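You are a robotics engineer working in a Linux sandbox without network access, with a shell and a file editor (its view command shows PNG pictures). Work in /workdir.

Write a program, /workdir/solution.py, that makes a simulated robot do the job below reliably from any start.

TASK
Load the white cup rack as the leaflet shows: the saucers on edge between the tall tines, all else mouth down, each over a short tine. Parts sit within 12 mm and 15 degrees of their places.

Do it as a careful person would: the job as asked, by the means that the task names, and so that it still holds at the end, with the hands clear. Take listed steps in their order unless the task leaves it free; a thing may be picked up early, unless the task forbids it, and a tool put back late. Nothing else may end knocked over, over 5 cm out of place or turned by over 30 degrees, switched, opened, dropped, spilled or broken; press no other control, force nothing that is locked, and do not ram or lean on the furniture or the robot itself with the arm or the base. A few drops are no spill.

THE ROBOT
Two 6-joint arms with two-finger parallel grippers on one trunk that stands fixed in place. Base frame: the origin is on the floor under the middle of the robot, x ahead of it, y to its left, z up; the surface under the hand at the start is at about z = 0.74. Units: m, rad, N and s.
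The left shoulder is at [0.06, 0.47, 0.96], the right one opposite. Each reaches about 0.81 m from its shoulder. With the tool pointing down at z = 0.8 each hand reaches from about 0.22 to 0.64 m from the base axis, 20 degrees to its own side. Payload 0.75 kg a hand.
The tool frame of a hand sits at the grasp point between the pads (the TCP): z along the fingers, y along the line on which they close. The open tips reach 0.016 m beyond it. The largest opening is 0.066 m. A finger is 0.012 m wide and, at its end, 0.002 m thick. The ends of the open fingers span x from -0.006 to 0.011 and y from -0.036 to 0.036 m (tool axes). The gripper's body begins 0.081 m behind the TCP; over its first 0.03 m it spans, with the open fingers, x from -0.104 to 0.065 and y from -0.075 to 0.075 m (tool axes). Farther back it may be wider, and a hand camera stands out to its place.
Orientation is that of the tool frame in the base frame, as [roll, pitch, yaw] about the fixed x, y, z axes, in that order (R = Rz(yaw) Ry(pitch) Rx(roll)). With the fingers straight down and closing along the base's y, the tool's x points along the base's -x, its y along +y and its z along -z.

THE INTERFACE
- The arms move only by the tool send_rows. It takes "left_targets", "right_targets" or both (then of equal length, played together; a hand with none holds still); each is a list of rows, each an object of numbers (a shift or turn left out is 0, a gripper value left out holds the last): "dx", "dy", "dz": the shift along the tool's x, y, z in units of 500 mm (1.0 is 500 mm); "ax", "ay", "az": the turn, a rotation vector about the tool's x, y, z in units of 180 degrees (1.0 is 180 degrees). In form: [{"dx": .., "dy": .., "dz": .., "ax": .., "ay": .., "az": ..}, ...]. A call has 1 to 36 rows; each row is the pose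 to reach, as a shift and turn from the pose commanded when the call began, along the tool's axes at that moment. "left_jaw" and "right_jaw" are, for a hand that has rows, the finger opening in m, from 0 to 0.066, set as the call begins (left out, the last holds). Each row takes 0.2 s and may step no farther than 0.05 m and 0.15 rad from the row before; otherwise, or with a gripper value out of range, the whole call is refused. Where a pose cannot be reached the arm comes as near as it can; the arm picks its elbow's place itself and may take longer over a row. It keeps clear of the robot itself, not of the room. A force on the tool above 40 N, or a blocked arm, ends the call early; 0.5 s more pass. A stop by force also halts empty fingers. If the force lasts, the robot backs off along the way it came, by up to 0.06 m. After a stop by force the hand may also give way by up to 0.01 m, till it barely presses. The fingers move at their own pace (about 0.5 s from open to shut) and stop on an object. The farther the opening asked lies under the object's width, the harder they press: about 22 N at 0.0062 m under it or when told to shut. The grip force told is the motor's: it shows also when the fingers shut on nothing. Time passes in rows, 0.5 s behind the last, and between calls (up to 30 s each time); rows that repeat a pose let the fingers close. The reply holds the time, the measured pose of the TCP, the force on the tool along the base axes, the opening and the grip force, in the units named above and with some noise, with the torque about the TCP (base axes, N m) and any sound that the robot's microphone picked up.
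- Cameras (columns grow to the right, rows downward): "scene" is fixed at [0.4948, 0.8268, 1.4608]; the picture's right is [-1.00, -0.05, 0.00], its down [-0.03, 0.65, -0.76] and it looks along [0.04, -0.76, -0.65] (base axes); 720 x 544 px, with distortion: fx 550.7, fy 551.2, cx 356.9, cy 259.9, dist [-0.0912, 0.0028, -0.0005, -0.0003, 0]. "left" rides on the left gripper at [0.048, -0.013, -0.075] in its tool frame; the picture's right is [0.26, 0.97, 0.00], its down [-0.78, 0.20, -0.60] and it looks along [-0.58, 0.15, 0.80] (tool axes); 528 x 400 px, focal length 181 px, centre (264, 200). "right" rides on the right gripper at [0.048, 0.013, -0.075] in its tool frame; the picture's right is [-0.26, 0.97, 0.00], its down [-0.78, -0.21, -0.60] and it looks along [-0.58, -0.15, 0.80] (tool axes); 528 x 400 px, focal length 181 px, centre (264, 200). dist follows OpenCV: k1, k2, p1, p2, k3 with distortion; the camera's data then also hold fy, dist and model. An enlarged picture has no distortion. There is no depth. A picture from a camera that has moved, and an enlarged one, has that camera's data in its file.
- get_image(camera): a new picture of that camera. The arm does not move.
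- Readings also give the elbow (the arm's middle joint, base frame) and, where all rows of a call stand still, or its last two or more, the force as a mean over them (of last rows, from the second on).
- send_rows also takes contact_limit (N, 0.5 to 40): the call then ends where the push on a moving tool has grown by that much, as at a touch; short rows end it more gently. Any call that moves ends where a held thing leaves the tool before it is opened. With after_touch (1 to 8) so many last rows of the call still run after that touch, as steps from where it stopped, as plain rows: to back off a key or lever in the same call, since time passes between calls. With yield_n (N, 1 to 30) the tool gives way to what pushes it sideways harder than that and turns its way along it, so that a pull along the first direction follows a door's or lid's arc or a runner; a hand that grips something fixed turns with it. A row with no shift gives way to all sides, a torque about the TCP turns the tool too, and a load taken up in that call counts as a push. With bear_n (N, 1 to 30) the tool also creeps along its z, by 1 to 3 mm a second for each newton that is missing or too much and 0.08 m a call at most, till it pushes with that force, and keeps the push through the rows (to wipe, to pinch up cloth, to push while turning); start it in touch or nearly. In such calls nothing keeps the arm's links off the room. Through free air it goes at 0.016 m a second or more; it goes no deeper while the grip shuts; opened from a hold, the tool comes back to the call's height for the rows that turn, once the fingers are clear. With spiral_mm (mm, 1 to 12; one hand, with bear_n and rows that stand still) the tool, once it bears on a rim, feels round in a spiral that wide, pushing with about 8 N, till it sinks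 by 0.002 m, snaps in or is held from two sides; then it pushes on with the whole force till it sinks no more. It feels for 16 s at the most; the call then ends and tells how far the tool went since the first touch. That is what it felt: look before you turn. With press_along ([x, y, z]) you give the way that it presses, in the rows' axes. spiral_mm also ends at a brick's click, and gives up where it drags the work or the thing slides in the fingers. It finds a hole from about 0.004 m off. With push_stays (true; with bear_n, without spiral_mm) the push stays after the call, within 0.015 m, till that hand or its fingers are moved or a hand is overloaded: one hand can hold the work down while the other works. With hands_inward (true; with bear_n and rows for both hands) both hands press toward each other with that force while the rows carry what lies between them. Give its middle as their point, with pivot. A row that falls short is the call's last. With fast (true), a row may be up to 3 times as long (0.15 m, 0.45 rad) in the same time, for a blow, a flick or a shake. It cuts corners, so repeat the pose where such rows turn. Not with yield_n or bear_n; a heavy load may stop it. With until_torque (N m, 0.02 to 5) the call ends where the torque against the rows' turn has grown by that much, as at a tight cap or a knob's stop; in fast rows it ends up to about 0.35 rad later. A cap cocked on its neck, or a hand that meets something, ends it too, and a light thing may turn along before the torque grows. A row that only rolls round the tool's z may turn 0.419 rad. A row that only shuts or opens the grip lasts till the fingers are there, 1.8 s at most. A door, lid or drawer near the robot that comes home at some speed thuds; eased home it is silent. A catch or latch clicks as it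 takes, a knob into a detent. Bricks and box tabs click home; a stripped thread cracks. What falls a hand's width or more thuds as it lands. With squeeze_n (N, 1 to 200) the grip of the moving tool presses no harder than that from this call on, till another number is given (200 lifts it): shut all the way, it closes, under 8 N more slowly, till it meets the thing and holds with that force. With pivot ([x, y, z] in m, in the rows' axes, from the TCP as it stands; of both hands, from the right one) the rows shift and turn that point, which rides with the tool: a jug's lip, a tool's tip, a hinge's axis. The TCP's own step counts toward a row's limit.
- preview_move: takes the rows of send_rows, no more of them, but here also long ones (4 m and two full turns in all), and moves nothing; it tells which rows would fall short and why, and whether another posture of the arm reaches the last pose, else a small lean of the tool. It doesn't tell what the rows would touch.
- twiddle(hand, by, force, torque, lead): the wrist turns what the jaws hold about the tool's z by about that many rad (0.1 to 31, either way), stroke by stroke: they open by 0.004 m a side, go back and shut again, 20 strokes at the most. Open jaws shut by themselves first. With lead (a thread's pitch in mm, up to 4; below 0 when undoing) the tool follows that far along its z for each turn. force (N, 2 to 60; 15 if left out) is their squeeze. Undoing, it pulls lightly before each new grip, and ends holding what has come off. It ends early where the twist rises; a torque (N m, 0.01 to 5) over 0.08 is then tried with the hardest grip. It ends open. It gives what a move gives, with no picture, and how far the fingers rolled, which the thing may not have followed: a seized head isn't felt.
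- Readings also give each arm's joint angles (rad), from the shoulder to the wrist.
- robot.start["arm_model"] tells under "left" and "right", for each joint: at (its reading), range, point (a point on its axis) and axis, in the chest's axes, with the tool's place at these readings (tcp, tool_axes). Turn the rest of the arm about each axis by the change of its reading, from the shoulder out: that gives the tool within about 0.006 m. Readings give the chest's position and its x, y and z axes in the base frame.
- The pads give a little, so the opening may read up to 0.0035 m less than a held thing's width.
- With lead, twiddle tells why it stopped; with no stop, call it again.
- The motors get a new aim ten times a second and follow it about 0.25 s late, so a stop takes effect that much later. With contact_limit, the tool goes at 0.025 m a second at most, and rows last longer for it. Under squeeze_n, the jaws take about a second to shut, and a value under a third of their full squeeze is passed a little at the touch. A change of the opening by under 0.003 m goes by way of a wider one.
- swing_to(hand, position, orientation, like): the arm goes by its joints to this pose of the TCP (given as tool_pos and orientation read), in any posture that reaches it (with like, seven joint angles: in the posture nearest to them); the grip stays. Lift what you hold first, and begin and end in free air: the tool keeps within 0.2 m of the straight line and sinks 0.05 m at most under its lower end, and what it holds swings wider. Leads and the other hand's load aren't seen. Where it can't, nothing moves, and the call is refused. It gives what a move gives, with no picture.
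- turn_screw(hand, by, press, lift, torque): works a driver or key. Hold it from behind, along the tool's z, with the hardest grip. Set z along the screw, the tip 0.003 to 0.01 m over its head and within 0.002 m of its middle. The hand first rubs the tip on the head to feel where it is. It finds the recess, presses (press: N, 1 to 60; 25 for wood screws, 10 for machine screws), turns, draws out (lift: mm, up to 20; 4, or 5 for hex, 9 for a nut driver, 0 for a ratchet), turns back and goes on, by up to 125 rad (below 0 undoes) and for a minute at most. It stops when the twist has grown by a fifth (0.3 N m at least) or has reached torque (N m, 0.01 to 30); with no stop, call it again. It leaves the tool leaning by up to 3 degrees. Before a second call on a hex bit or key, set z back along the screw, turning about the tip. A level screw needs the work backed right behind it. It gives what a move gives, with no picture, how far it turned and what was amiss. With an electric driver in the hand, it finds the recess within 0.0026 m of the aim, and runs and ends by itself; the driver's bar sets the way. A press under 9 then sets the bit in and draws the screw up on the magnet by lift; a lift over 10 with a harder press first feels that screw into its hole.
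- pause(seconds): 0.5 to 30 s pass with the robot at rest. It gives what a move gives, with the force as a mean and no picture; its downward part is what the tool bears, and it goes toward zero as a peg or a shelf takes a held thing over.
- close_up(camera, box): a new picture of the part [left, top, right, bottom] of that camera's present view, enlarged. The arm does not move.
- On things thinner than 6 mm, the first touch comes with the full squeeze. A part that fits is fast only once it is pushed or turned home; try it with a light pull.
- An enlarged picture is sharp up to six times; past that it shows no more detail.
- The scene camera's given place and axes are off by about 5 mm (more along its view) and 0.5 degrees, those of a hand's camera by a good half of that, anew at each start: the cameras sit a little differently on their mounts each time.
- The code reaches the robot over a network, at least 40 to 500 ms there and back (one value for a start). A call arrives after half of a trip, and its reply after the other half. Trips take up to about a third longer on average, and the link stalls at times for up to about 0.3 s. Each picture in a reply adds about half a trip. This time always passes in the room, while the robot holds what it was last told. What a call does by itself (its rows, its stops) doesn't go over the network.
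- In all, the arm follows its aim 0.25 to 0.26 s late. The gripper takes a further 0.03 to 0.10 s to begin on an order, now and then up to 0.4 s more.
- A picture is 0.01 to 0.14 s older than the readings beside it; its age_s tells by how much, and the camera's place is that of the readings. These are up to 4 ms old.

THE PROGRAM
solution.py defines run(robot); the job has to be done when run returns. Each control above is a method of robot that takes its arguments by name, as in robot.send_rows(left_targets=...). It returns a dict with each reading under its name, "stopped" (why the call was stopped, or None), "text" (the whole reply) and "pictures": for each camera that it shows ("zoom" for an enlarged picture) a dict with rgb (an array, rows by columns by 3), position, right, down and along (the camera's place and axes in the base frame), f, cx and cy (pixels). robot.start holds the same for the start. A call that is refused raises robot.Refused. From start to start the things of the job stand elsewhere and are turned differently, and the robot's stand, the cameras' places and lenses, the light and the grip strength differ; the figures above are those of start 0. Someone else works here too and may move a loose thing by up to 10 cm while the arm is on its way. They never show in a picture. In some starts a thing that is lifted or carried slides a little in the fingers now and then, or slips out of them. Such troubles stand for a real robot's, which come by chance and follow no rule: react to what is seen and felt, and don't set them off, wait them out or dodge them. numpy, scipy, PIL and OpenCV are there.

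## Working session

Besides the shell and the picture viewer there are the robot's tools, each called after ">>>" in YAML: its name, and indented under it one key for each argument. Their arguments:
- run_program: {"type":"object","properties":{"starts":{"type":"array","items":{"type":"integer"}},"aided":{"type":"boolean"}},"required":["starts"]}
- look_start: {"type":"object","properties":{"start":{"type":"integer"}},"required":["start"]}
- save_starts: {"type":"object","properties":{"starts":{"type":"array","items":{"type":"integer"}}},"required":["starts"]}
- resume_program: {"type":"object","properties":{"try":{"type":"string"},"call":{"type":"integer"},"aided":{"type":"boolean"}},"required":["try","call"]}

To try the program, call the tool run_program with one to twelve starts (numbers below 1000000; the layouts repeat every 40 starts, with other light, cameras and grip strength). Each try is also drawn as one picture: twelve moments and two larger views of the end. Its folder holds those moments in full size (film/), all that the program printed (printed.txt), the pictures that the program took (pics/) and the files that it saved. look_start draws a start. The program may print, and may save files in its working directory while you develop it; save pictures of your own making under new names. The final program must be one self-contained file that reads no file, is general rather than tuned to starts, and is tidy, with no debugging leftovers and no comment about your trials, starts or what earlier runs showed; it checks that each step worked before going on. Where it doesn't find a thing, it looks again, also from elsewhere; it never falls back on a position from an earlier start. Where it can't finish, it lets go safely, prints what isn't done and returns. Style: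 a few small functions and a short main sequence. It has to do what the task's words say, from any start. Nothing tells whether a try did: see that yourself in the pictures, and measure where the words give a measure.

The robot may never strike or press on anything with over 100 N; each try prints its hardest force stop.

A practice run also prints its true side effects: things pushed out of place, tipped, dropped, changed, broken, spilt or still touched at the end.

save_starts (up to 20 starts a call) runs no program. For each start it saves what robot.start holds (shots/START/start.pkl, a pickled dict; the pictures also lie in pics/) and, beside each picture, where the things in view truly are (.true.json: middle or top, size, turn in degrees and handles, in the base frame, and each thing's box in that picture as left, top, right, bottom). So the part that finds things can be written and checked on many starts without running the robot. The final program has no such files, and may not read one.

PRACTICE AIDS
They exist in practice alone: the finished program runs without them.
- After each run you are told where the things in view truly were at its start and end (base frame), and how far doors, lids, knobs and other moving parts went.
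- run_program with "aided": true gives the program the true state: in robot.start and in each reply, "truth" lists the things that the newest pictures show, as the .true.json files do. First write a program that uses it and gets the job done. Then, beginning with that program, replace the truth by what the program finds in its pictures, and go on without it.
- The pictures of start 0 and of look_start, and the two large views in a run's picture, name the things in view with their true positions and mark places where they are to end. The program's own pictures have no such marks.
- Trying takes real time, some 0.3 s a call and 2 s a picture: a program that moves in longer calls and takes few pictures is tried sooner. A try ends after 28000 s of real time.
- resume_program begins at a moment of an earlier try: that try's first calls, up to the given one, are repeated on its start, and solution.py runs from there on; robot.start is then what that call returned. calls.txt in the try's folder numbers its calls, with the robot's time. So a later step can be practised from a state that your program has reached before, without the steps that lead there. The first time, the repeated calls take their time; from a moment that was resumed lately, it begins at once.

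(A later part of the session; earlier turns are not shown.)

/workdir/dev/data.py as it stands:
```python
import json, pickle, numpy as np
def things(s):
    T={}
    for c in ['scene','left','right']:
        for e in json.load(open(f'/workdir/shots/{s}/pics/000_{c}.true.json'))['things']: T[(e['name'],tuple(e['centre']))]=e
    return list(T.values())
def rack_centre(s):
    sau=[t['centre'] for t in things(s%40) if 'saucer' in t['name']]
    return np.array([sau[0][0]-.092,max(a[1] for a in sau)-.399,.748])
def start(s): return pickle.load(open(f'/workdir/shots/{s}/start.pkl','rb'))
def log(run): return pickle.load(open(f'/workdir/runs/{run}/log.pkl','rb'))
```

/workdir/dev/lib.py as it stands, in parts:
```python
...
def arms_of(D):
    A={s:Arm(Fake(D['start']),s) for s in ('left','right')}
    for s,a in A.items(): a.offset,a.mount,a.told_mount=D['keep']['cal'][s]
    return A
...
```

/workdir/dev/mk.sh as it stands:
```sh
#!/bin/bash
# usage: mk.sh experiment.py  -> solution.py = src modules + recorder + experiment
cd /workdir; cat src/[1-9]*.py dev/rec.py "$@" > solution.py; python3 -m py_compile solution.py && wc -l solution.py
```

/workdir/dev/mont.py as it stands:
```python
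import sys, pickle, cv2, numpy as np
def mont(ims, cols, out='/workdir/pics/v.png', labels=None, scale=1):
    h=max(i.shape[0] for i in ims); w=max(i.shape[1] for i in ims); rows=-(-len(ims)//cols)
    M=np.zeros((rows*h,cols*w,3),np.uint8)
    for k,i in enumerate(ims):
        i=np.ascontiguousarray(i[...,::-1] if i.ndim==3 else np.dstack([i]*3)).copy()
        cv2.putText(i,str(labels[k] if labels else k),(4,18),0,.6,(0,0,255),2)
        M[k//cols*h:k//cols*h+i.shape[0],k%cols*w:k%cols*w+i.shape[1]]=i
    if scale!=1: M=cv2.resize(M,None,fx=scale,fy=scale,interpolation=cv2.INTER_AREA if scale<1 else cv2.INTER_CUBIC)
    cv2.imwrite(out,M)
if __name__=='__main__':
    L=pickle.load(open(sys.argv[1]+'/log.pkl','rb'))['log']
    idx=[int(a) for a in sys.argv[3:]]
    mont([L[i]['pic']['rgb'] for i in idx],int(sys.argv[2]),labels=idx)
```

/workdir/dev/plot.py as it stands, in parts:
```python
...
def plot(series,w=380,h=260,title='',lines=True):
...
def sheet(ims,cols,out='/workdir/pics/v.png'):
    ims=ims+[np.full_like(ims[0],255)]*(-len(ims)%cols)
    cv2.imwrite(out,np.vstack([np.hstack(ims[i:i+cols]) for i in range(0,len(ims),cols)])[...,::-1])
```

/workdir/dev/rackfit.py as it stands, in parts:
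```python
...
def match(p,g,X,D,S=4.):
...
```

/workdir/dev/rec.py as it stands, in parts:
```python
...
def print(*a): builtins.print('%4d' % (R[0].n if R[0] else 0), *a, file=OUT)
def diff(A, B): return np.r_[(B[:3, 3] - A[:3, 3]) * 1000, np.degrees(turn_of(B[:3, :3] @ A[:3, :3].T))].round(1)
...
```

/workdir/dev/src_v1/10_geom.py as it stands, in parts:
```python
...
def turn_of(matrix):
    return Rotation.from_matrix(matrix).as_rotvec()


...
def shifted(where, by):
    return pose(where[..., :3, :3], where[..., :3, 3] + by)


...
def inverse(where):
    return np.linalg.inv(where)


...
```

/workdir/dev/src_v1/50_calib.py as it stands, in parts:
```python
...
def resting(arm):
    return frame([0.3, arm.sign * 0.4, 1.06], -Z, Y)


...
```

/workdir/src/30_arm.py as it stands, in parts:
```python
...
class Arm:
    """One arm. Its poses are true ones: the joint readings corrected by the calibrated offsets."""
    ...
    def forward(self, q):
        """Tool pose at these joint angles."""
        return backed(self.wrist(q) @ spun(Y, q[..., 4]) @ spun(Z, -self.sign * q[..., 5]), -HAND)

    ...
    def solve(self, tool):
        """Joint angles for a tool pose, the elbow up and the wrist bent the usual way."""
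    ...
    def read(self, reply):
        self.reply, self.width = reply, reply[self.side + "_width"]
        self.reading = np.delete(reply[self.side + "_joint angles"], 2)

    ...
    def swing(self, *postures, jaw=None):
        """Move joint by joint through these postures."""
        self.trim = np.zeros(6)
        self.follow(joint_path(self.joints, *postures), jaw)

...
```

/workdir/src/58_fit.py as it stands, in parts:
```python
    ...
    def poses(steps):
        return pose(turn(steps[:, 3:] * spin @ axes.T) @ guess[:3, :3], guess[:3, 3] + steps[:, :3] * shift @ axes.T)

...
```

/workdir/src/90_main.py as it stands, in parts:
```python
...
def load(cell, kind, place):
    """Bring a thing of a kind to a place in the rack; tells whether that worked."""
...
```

View /workdir/pics/v.png

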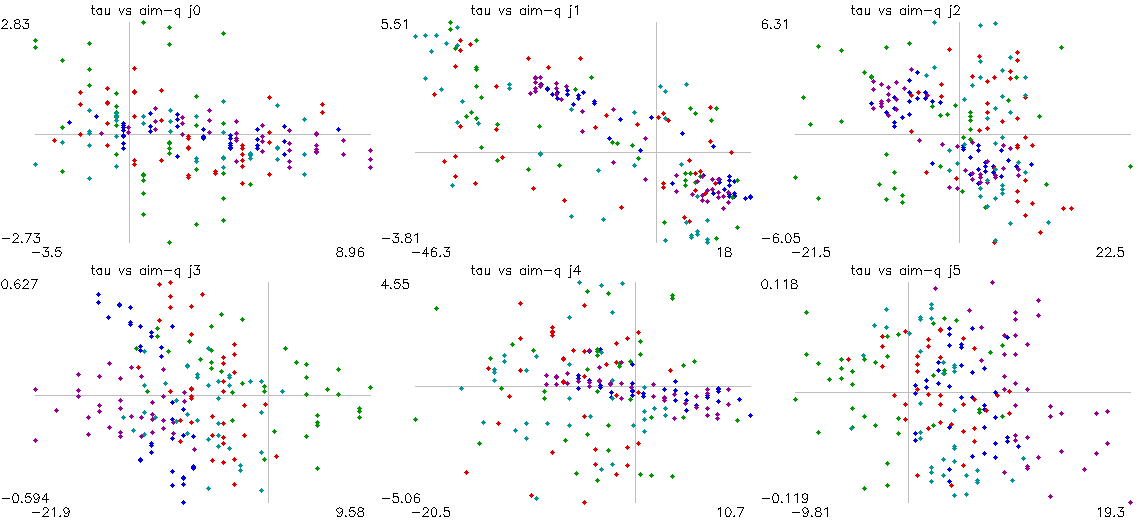

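```bash
cd /workdir; export OMP_NUM_THREADS=1 OPENBLAS_NUM_THREADS=1; cat > dev/t48.py <<'E'
exec(open('/workdir/dev/lib.py').read()); from plot import *
ims=[]
for run in ('016_start0','016_start1','016_start33'):
  D=data.log(run); A=arms_of(D)
  for s,a in A.items():
    r=a.solve(resting(a)); P=[]; prev=None
    for n,(nm,k,o) in enumerate(D['log'],1):
        if nm!='send_rows' or n<60: continue
        a.read(o)
        if np.abs(a.joints-r).max()<.06 and prev is not None and np.abs(prev-r).max()>.2: P.append(np.r_[n,1000*(a.joints-r)])
        prev=a.joints
    P=np.array(P); ims.append(plot([(P[:,0],P[:,1+j]) for j in range(6)],w=500,h=300,title=run+s))
sheet(ims,2)
E
python3 dev/t48.py
```

```text
(no output)
```

View /workdir/pics/v.png

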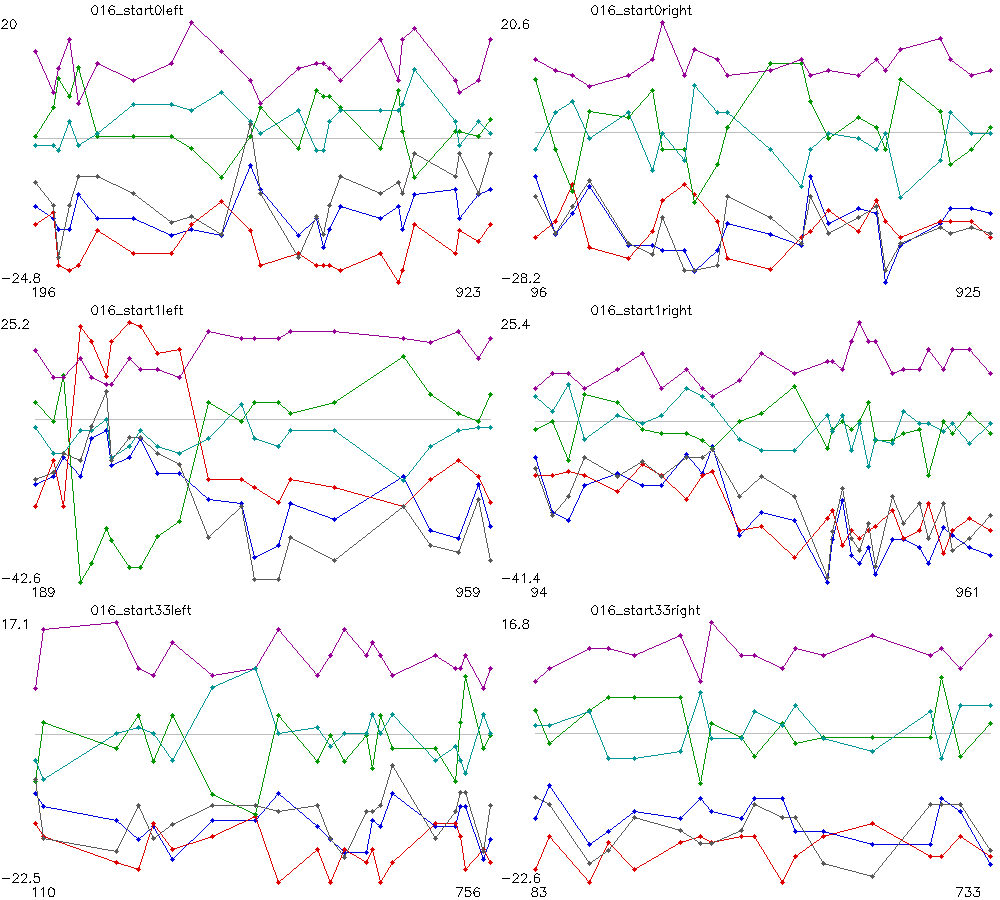

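```bash
cd /workdir; export OMP_NUM_THREADS=1 OPENBLAS_NUM_THREADS=1; cat > dev/t49.py <<'E'
import pickle,glob,re,collections
C=collections.Counter(); ex={}
for r in sorted(glob.glob('/workdir/runs/016*')):
    D=pickle.load(open(r+'/log.pkl','rb'))
    for n,(nm,k,o) in enumerate(D['log'],1):
        for l in o['text'].split('\n'):
            if re.match(r'(t:|left_|right_|chest|(left|right) joints allow)',l): continue
            key=re.sub(r'[-\d.]+','#',l)[:110]; C[key]+=1; ex.setdefault(key,[]).append((r[-2:],n))
            if 'reach' in l or 'short' in l: full=l
for k,v in C.most_common(20): print(v,k,ex[k][:12])
print(full)
print([k for k in D['log'][100][2]])
E
python3 dev/t49.py
cat > dev/e10.py <<'E'
@recorded
def run(robot):
    a = Arm(robot, "right"); b = Arm(robot, "left")
    for each in (a, b): each.swing(each.solve(resting(each)))
    out = KEEP['id'] = []
    def raw(poses, **k):
        steps = inverse(poses[0]) @ poses[1:]
        rows = [dict(zip(("dx", "dy", "dz", "ax", "ay", "az"), row)) for row in np.column_stack([steps[:, :3, 3] / 0.5, turn_of(steps[:, :3, :3]) / np.pi]).tolist()]
        a.read(robot.send_rows(right_targets=rows, **k))
    for q in ([0.45, 0.95, 0.55, 0.3, 1.15, -0.6], [0.45, 0.5, 1.3, 0.3, 1.1, -0.6]):
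        a.swing(np.array(q)); T = a.forward(a.aim)
        at = lambda h: np.array([shifted(T, Z * x / 1000) for x in h])
        for name, h, k in (('plain', [30, 15, 0, 0], {}), ('shrink', [30, 15, 6, 2, .6, .2, 0, 0], {}), ('dwell', [30, 15] + [0] * 8, {}),
                           ('slow', [30, 15, 0, 0], dict(contact_limit=40)), ('fine', list(np.linspace(30, 0, 16)) + [0], {})):
            Q = []
            for i in range(9):
                raw(at([0, 25, 50, 30, 30])); raw(at(h), **k); Q.append(np.r_[1000 * (a.reading - a.aim), diff(T, a.forward(a.reading))[:3]])
                if a.reply['stopped']: print('stopped'); return
            Q = np.array(Q); print(q[2], name, 'mean', Q.mean(0).round(1), 'sd', Q.std(0).round(1))
E
dev/mk.sh dev/e10.py
```

```text
858 # times; it has an f, cx and cy of its own [('t0', 58), ('t0', 60), ('t0', 62), ('t0', 64), ('t0', 69), ('t0', 78), ('t0', 79), ('t0', 94), ('t0', 95), ('t0', 98), ('t0', 100), ('t0', 105)]
202 taken [('t0', 4), ('t0', 7), ('t0', 9), ('t0', 11), ('t0', 13), ('t0', 16), ('t0', 18), ('t0', 20), ('t0', 22), ('t0', 24), ('t0', 26), ('t0', 28)]
122 stops so far: #, the hardest at # N [('14', 201), ('14', 202), ('14', 203), ('14', 204), ('14', 205), ('14', 206), ('14', 207), ('14', 208), ('14', 209), ('14', 210), ('14', 211), ('14', 212)]
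3 stopped in row # (right hand): the force on the tool passed its limit at # N (the readings are from after the  [('14', 201), ('14', 205), ('t2', 140)]
1 left hand out of reach, approached as far as the arm can: row # (row #: the arm would meet the robot's body; s [('t1', 263)]
1 stopped in row # (right hand): the held thing left the tool; the commanded pose is now the measured one [('t1', 478)]
left hand out of reach, approached as far as the arm can: row 5 (row 5: the arm would meet the robot's body; short by 0.013 m and 0.0 rad)
['stopped', 'text', 't', 'left_tool_pos', 'left_orientation', 'left_force', 'left_wrist_torque', 'left_width', 'left_grasp_force', 'left_joint angles', 'left_elbow', 'right_tool_pos', 'right_orientation', 'right_force', 'right_wrist_torque', 'right_width', 'right_grasp_force', 'right_joint angles', 'right_elbow', "right joints allow a turn about the tool's z of", 'chest position', 'chest axes', 'truth']
1316 solution.py
```

>>> run_program:
  starts: [33,1]
  aided: true

```text
start 33: the program ran to its end; ended at 314 s after 184 calls; force stops 0; side effects: none; picture: runs/017_start33/film.png
truly, at the start (base frame, m): espresso saucer middle [0.62, 0.449, 0.808], turned -90.0 degrees; espresso saucer middle [0.62, 0.403, 0.808], turned -90.0 degrees; espresso saucer middle [0.62, 0.357, 0.808], turned -90.0 degrees; espresso saucer middle [0.62, 0.311, 0.808], turned -90.0 degrees; espresso cup middle [0.505, 0.43, 0.775], turned -90.0 degrees; espresso cup middle [0.518, 0.327, 0.775], turned 2.0 degrees; espresso cup middle [0.413, 0.43, 0.775], turned -90.0 degrees; espresso cup middle [0.413, 0.335, 0.775], turned -90.0 degrees; shot glass middle [0.777, -0.323, 0.76], turned 80.0 degrees; shot glass middle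 [0.643, -0.378, 0.778], turned -52.0 degrees; shot glass middle [0.596, -0.182, 0.778], turned -22.0 degrees; shot glass middle [0.401, -0.429, 0.77], turned -69.0 degrees; egg cup middle [0.488, -0.23, 0.77], turned -90.0 degrees; egg cup middle [0.488, -0.322, 0.77], turned -90.0 degrees; egg cup middle [0.406, -0.23, 0.77], turned -90.0 degrees; egg cup middle [0.388, -0.341, 0.77], turned 112.0 degrees
truly, at the end (base frame, m): espresso saucer middle [0.62, 0.449, 0.808], turned -90.0 degrees; espresso saucer middle [0.62, 0.403, 0.808], turned -90.0 degrees; espresso saucer middle [0.62, 0.357, 0.808], turned -90.0 degrees; espresso saucer middle [0.62, 0.311, 0.808], turned -90.0 degrees; espresso cup middle [0.505, 0.43, 0.775], turned -90.0 degrees; espresso cup middle [0.518, 0.327, 0.775], turned 2.0 degrees; espresso cup middle [0.413, 0.43, 0.775], turned -90.0 degrees; espresso cup middle [0.413, 0.335, 0.775], turned -90.0 degrees; shot glass middle [0.777, -0.323, 0.76], turned 80.0 degrees; shot glass middle [0.643, -0.378, 0.778], turned -52.0 degrees; shot glass middle [0.596, -0.182, 0.778], turned -22.0 degrees; shot glass middle [0.401, -0.429, 0.77], turned -69.0 degrees; egg cup middle [0.488, -0.23, 0.77], turned -90.0 degrees; egg cup middle [0.488, -0.322, 0.77], turned -90.0 degrees; egg cup middle [0.406, -0.23, 0.77], turned -90.0 degrees

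start 1: the program ran to its end; ended at 310 s after 184 calls; force stops 0; side effects: none; picture: runs/017_start1/film.png
truly, at the start (base frame, m): espresso saucer middle [0.52, 0.399, 0.808], turned -90.0 degrees; espresso saucer middle [0.52, 0.353, 0.808], turned -90.0 degrees; espresso saucer middle [0.52, 0.307, 0.808], turned -90.0 degrees; espresso saucer middle [0.52, 0.261, 0.808], turned -90.0 degrees; espresso cup middle [0.405, 0.38, 0.775], turned -90.0 degrees; espresso cup middle [0.405, 0.285, 0.775], turned -90.0 degrees; espresso cup middle [0.313, 0.38, 0.775], turned -90.0 degrees; espresso cup middle [0.313, 0.285, 0.775], turned -90.0 degrees; shot glass middle [0.604, -0.433, 0.778], turned -67.0 degrees; shot glass middle [0.498, -0.509, 0.76], turned 13.0 degrees; shot glass middle [0.567, -0.246, 0.778], turned 74.0 degrees; shot glass middle [0.701, -0.287, 0.77], turned -108.0 degrees; egg cup middle [0.388, -0.28, 0.77], turned -90.0 degrees; egg cup middle [0.388, -0.372, 0.77], turned -90.0 degrees; egg cup middle [0.307, -0.263, 0.77], turned -86.0 degrees; egg cup middle [0.316, -0.366, 0.77], turned -5.0 degrees
truly, at the end (base frame, m): espresso saucer middle [0.52, 0.399, 0.808], turned -90.0 degrees; espresso saucer middle [0.52, 0.353, 0.808], turned -90.0 degrees; espresso saucer middle [0.52, 0.307, 0.808], turned -90.0 degrees; espresso saucer middle [0.52, 0.261, 0.808], turned -90.0 degrees; espresso cup middle [0.405, 0.38, 0.775], turned -90.0 degrees; espresso cup middle [0.405, 0.285, 0.775], turned -90.0 degrees; espresso cup middle [0.313, 0.38, 0.775], turned -90.0 degrees; espresso cup middle [0.313, 0.285, 0.775], turned -90.0 degrees; shot glass middle [0.604, -0.433, 0.778], turned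 -67.0 degrees; shot glass middle [0.498, -0.509, 0.76], turned 13.0 degrees; shot glass middle [0.567, -0.246, 0.778], turned 74.0 degrees; shot glass middle [0.701, -0.287, 0.77], turned -108.0 degrees; egg cup middle [0.388, -0.28, 0.77], turned -90.0 degrees; egg cup middle [0.388, -0.372, 0.77], turned -90.0 degrees; egg cup middle [0.307, -0.263, 0.77], turned -86.0 degrees; egg cup middle [0.316, -0.366, 0.77], turned -5.0 degrees
```

```bash
cd /workdir; cat runs/017_start33/out.txt runs/017_start1/out.txt
```

```text
  21 0.55 plain mean [-1.9  0.3  2.1  0.6 28.3 11.3 -4.5 -2.8 -3.7] sd [ 0.8 24.5 17.3  3.8 15.5  6.6  2.9  1.3 11.2]
  39 0.55 shrink mean [ -0.8 -73.3  29.1  -9.3  65.7  29.1 -13.8  -7.5  30.8] sd [ 0.9 19.  20.   2.3 15.8  4.8  2.2  1.8  9.1]
  57 0.55 dwell mean [   0.3 -131.1   55.7  -16.    87.8   39.3  -21.9  -11.5   55.8] sd [ 0.6 17.4  9.8  2.1  9.2  3.   2.6  1.3  7.8]
  75 0.55 slow mean [  -3.5 -185.    67.7  -20.6  116.2   50.4  -29.   -18.    83. ] sd [ 0.8  9.9 12.6  1.2 11.   2.7  1.4  1.2  5.4]
  93 0.55 fine mean [  -4.4 -224.    75.9  -24.8  136.2   60.7  -35.2  -22.1  102.4] sd [ 0.3 15.4 13.   2.6  9.4  3.5  2.3  1.5  6.9]
 112 1.3 plain mean [  -3.6   40.6 -714.1  -41.1  371.3  131.8   29.7   10.5  211.7] sd [ 0.9 24.4 14.8  1.6  8.   3.2  5.8  2.7  8.7]
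 130 1.3 shrink mean [  -4.1  -19.1 -697.   -43.9  404.6  142.8   12.9    1.7  235. ] sd [ 1.  16.3 12.7  1.4  9.7  3.8  4.3  2.4  5.9]
 148 1.3 dwell mean [  -5.8  -68.8 -680.2  -45.8  426.8  149.4   -0.8   -6.3  253.2] sd [ 1.2 13.3 13.4  1.6 11.9  2.8  3.6  2.5  5.2]
 166 1.3 slow mean [  -6.1 -111.1 -662.9  -51.2  445.8  153.1  -12.9  -13.3  266.9] sd [ 1.3 13.7  9.2  1.9  8.4  3.1  3.9  2.6  4.7]
 184 1.3 fine mean [  -7.6 -153.1 -654.6  -53.3  468.8  162.   -26.   -20.9  282.8] sd [ 1.9  9.9 11.1  2.3 10.   3.9  3.4  1.2  4.2]
 184 end t 314 cpu 1 rss 103 wall 131
  21 0.55 plain mean [-1.6 -1.9  2.4 -2.2 32.  13.8 -5.  -3.2 -2.8] sd [ 1.8 18.1  9.2  1.9 18.9  5.5  2.3  2.  10.1]
  39 0.55 shrink mean [ -2.4 -65.4  31.4  -8.4  59.8  26.6 -12.5  -8.   25.2] sd [ 1.  18.2 20.7  2.8 16.5  7.1  2.7  0.9  8.5]
  57 0.55 dwell mean [  -1.3 -128.6   54.8  -16.    91.7   41.7  -21.8  -12.5   54.1] sd [ 1.7 21.2 18.6  2.9 13.6  4.1  2.5  2.4  9.2]
  75 0.55 slow mean [  -4.3 -194.9   81.6  -21.3  120.1   51.2  -31.3  -19.7   83.4] sd [ 0.9 18.2 17.8  3.8 15.6  6.8  2.8  2.   9.1]
  93 0.55 fine mean [  -6.7 -241.9   80.3  -26.7  159.3   65.7  -39.9  -26.   109.6] sd [ 2.3  6.5 17.1  0.9 16.2  3.5  1.2  1.8  5.6]
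 112 1.3 plain mean [ -23.2   75.7 -720.8  -30.9  383.8  113.1   39.1    4.8  193.3] sd [ 2.5 14.9 15.5  2.5 11.9  3.5  3.2  2.3  7.3]
 130 1.3 shrink mean [ -24.7   22.1 -694.   -33.3  401.4  116.8   26.4   -2.4  211.8] sd [ 0.4 16.4 16.4  1.7 10.6  2.3  4.   2.   5. ]
 148 1.3 dwell mean [ -27.5  -31.3 -679.1  -35.1  431.1  126.6   11.6  -11.1  232.7] sd [ 2.1 15.5 10.7  3.3  6.5  4.1  4.   2.3  4.5]
 166 1.3 slow mean [ -28.8  -87.8 -655.9  -39.   454.1  133.2   -3.9  -19.6  251.8] sd [ 1.9 17.7 10.1  1.5 13.1  3.   5.2  3.5  6.7]
 184 1.3 fine mean [ -26.1 -137.6 -646.4  -43.7  483.9  144.3  -20.5  -26.6  270.6] sd [ 4.5 17.1 20.1  3.2 13.9  7.4  5.7  1.   5.7]
 184 end t 310 cpu 1 rss 103 wall 128
```

```bash
cd /workdir; export OMP_NUM_THREADS=1 OPENBLAS_NUM_THREADS=1; python3 - <<'E'
import pickle,numpy as np
D=pickle.load(open('/workdir/runs/017_start33/log.pkl','rb'))
for n in list(range(3,16))+list(range(94,104)):
    o=D['log'][n-1][2]; print(n,o['t'],o['right_tool_pos'],o['right_orientation'],o['right_joint angles'],[l[:150] for l in o['text'].split('\n') if 'reach' in l])
E
ls runs/017_start33; head -8 runs/017_start33/calls.txt
```

```text
3 12.1 [0.643, -0.126, 0.9518] [-3.124, 0.599, -2.142] [0.45, 0.946, 0.0, 0.524, 0.311, 1.155, -0.595] []
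4 13.1 [0.6416, -0.1255, 0.9782] [-3.131, 0.597, -2.141] [0.45, 1.031, 0.0, 0.269, 0.297, 1.325, -0.545] ['right hand out of reach, approached as far as the arm can: row 2 (row 2: the arm is stretched; short by 0.021 m and 0.0 rad)']
5 14.3 [0.6425, -0.126, 0.927] [-3.14, 0.571, -2.147] [0.45, 0.979, 0.0, 0.534, 0.311, 1.145, -0.602] []
6 15.3 [0.6404, -0.1264, 0.9913] [-3.119, 0.609, -2.135] [0.45, 1.0, 0.0, 0.291, 0.295, 1.316, -0.545] ['right hand out of reach, approached as far as the arm can: row 2 (row 2: the arm is stretched; short by 0.013 m and 0.0 rad)']
7 16.5 [0.6411, -0.1269, 0.9329] [-3.142, 0.569, -2.147] [0.45, 0.969, 0.0, 0.532, 0.309, 1.157, -0.6] []
8 17.5 [0.6383, -0.1273, 0.9992] [-3.119, 0.609, -2.135] [0.45, 0.993, 0.0, 0.278, 0.293, 1.337, -0.539] ['right hand out of reach, approached as far as the arm can: row 2 (row 2: the arm is stretched; short by 0.011 m and 0.0 rad)']
9 18.7 [0.6403, -0.127, 0.9425] [3.142, 0.569, -2.147] [0.452, 0.969, 0.0, 0.503, 0.305, 1.187, -0.588] []
10 19.9 [0.6382, -0.1273, 0.9868] [-3.133, 0.59, -2.142] [0.452, 1.021, 0.0, 0.258, 0.293, 1.351, -0.536] ['right hand out of reach, approached as far as the arm can: row 2 (row 2: the arm is stretched; short by 0.024 m and 0.0 rad)']
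11 21.1 [0.6391, -0.1275, 0.9383] [-3.141, 0.569, -2.145] [0.452, 0.953, 0.0, 0.546, 0.309, 1.161, -0.6] []
12 22.2 [0.6356, -0.1284, 0.9941] [-3.135, 0.588, -2.143] [0.452, 1.018, 0.0, 0.237, 0.291, 1.375, -0.527] ['right hand out of reach, approached as far as the arm can: row 2 (row 2: the arm is stretched; short by 0.013 m and 0.0 rad)']
13 23.4 [0.6375, -0.1287, 0.9445] [3.138, 0.565, -2.15] [0.452, 0.949, 0.0, 0.532, 0.304, 1.182, -0.588] []
14 24.4 [0.634, -0.1291, 0.9981] [-3.134, 0.586, -2.143] [0.452, 1.018, 0.0, 0.223, 0.29, 1.391, -0.522] ['right hand out of reach, approached as far as the arm can: row 2 (row 2: the arm is stretched; short by 0.013 m and 0.0 rad)']
15 25.7 [0.6356, -0.1295, 0.9495] [3.141, 0.569, -2.146] [0.452, 0.923, 0.0, 0.565, 0.307, 1.169, -0.595] []
94 163.0 [0.5456, -0.1778, 1.204] [-3.069, 0.661, -2.133] [0.449, 0.607, 0.0, 0.281, 0.267, 1.635, -0.433] ['right hand out of reach, approached as far as the arm can: row 3 (row 3: the arm is stretched; short by 0.008 m and 0.0 rad)']
95 163.8 [0.549, -0.1761, 1.1908] [-3.091, 0.632, -2.145] [0.449, 0.67, 0.0, 0.199, 0.267, 1.686, -0.419] ['right hand out of reach, approached as far as the arm can: row 1 (row 1: the arm is stretched; short by 0.022 m and 0.0 rad)']
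96 165.0 [0.5596, -0.1716, 1.1577] [-3.096, 0.628, -2.154] [0.449, 0.538, 0.0, 0.578, 0.267, 1.454, -0.478] []
97 166.1 [0.5431, -0.1803, 1.2061] [-3.07, 0.654, -2.14] [0.449, 0.606, 0.0, 0.271, 0.262, 1.653, -0.424] ['right hand out of reach, approached as far as the arm can: row 2 (row 2: the arm is stretched; short by 0.018 m and 0.0 rad)']
98 167.3 [0.557, -0.1732, 1.1647] [-3.088, 0.635, -2.15] [0.449, 0.525, 0.0, 0.578, 0.265, 1.456, -0.476] []
99 168.4 [0.5412, -0.1813, 1.2051] [-3.082, 0.641, -2.149] [0.449, 0.627, 0.0, 0.229, 0.262, 1.688, -0.414] ['right hand out of reach, approached as far as the arm can: row 2 (row 2: the arm is stretched; short by 0.014 m and 0.0 rad)']
100 169.7 [0.5542, -0.1741, 1.1646] [-3.095, 0.627, -2.154] [0.45, 0.518, 0.0, 0.585, 0.264, 1.464, -0.473] []
101 170.7 [0.5387, -0.1818, 1.2144] [-3.065, 0.662, -2.138] [0.45, 0.604, 0.0, 0.243, 0.26, 1.672, -0.417] ['right hand out of reach, approached as far as the arm can: row 2 (row 2: the arm is stretched; short by 0.017 m and 0.0 rad)']
102 171.9 [0.5534, -0.1741, 1.171] [-3.086, 0.639, -2.15] [0.45, 0.515, 0.0, 0.572, 0.264, 1.466, -0.473] []
103 172.9 [0.5362, -0.1831, 1.2163] [-3.066, 0.658, -2.138] [0.45, 0.585, 0.0, 0.272, 0.26, 1.665, -0.421] ['right hand out of reach, approached as far as the arm can: row 2 (row 2: the arm is stretched; short by 0.018 m and 0.0 rad)']
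calls.txt
film
film.png
log.pkl
out.txt
pics
printed.txt
solution.py
1 3.6 s send_rows
2 6.6 s send_rows
3 12.1 s send_rows
4 13.1 s send_rows
5 14.3 s send_rows
6 15.3 s send_rows
7 16.5 s send_rows
8 17.5 s send_rows
```

```bash
cd /workdir; wc -l src/*.py dev/*.py; ls runs
```

```text
   125 src/10_geom.py
    51 src/20_view.py
    28 src/25_hand.py
   157 src/30_arm.py
   103 src/40_rack.py
    95 src/50_calib.py
   101 src/55_things.py
   107 src/58_fit.py
   112 src/60_cell.py
    94 src/70_plan.py
   141 src/80_moves.py
    70 src/90_main.py
   114 dev/base.py
    11 dev/data.py
    21 dev/e1.py
    19 dev/e10.py
    44 dev/e2.py
    35 dev/e3.py
    17 dev/e4.py
    17 dev/e5.py
    39 dev/e6.py
    31 dev/e7.py
    12 dev/e8.py
    17 dev/e9.py
     1 dev/full.py
    56 dev/kin.py
    62 dev/lib.py
    14 dev/mont.py
    14 dev/plot.py
    71 dev/rackfit.py
   113 dev/rec.py
    22 dev/show.py
    23 dev/slides.py
    16 dev/stats.py
    18 dev/sumr.py
    21 dev/t1.py
    13 dev/t10.py
     8 dev/t11.py
    14 dev/t12.py
    14 dev/t13.py
     5 dev/t14.py
     9 dev/t15.py
     7 dev/t16.py
    15 dev/t17.py
    18 dev/t18.py
    31 dev/t19.py
    12 dev/t2.py
     7 dev/t20.py
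    20 dev/t21.py
    23 dev/t22.py
    21 dev/t23.py
    13 dev/t24.py
    20 dev/t25.py
     9 dev/t26.py
     8 dev/t27.py
    11 dev/t28.py
    42 dev/t3.py
    22 dev/t30.py
     6 dev/t31.py
     9 dev/t32.py
     6 dev/t33.py
    17 dev/t34.py
    11 dev/t35.py
    22 dev/t36.py
    10 dev/t37.py
    16 dev/t38.py
    27 dev/t4.py
     5 dev/t40.py
    16 dev/t41.py
    20 dev/t42.py
    18 dev/t43.py
    10 dev/t44.py
     2 dev/t45.py
     8 dev/t46.py
    15 dev/t47.py
    13 dev/t48.py
    12 dev/t49.py
    27 dev/t5.py
    18 dev/t6.py
    11 dev/t7.py
    13 dev/t8.py
    12 dev/t9.py
  2658 total
002_start1
004_start0
005_start0
006_start0
007_start0
007_start1
008_start3
009_start0
009_start1
010_start1
011_start1
012_start0
012_start13
012_start2
012_start21
012_start24
012_start26
012_start27
012_start31
012_start32
012_start38
012_start5
012_start9
013_start1
013_start11
014_start1
014_start11
015_start0
015_start1
015_start14
015_start2
015_start24
015_start33
015_start5
015_start7
016_start0
016_start1
016_start14
016_start2
016_start24
016_start33
016_start5
016_start7
017_start1
017_start33
```

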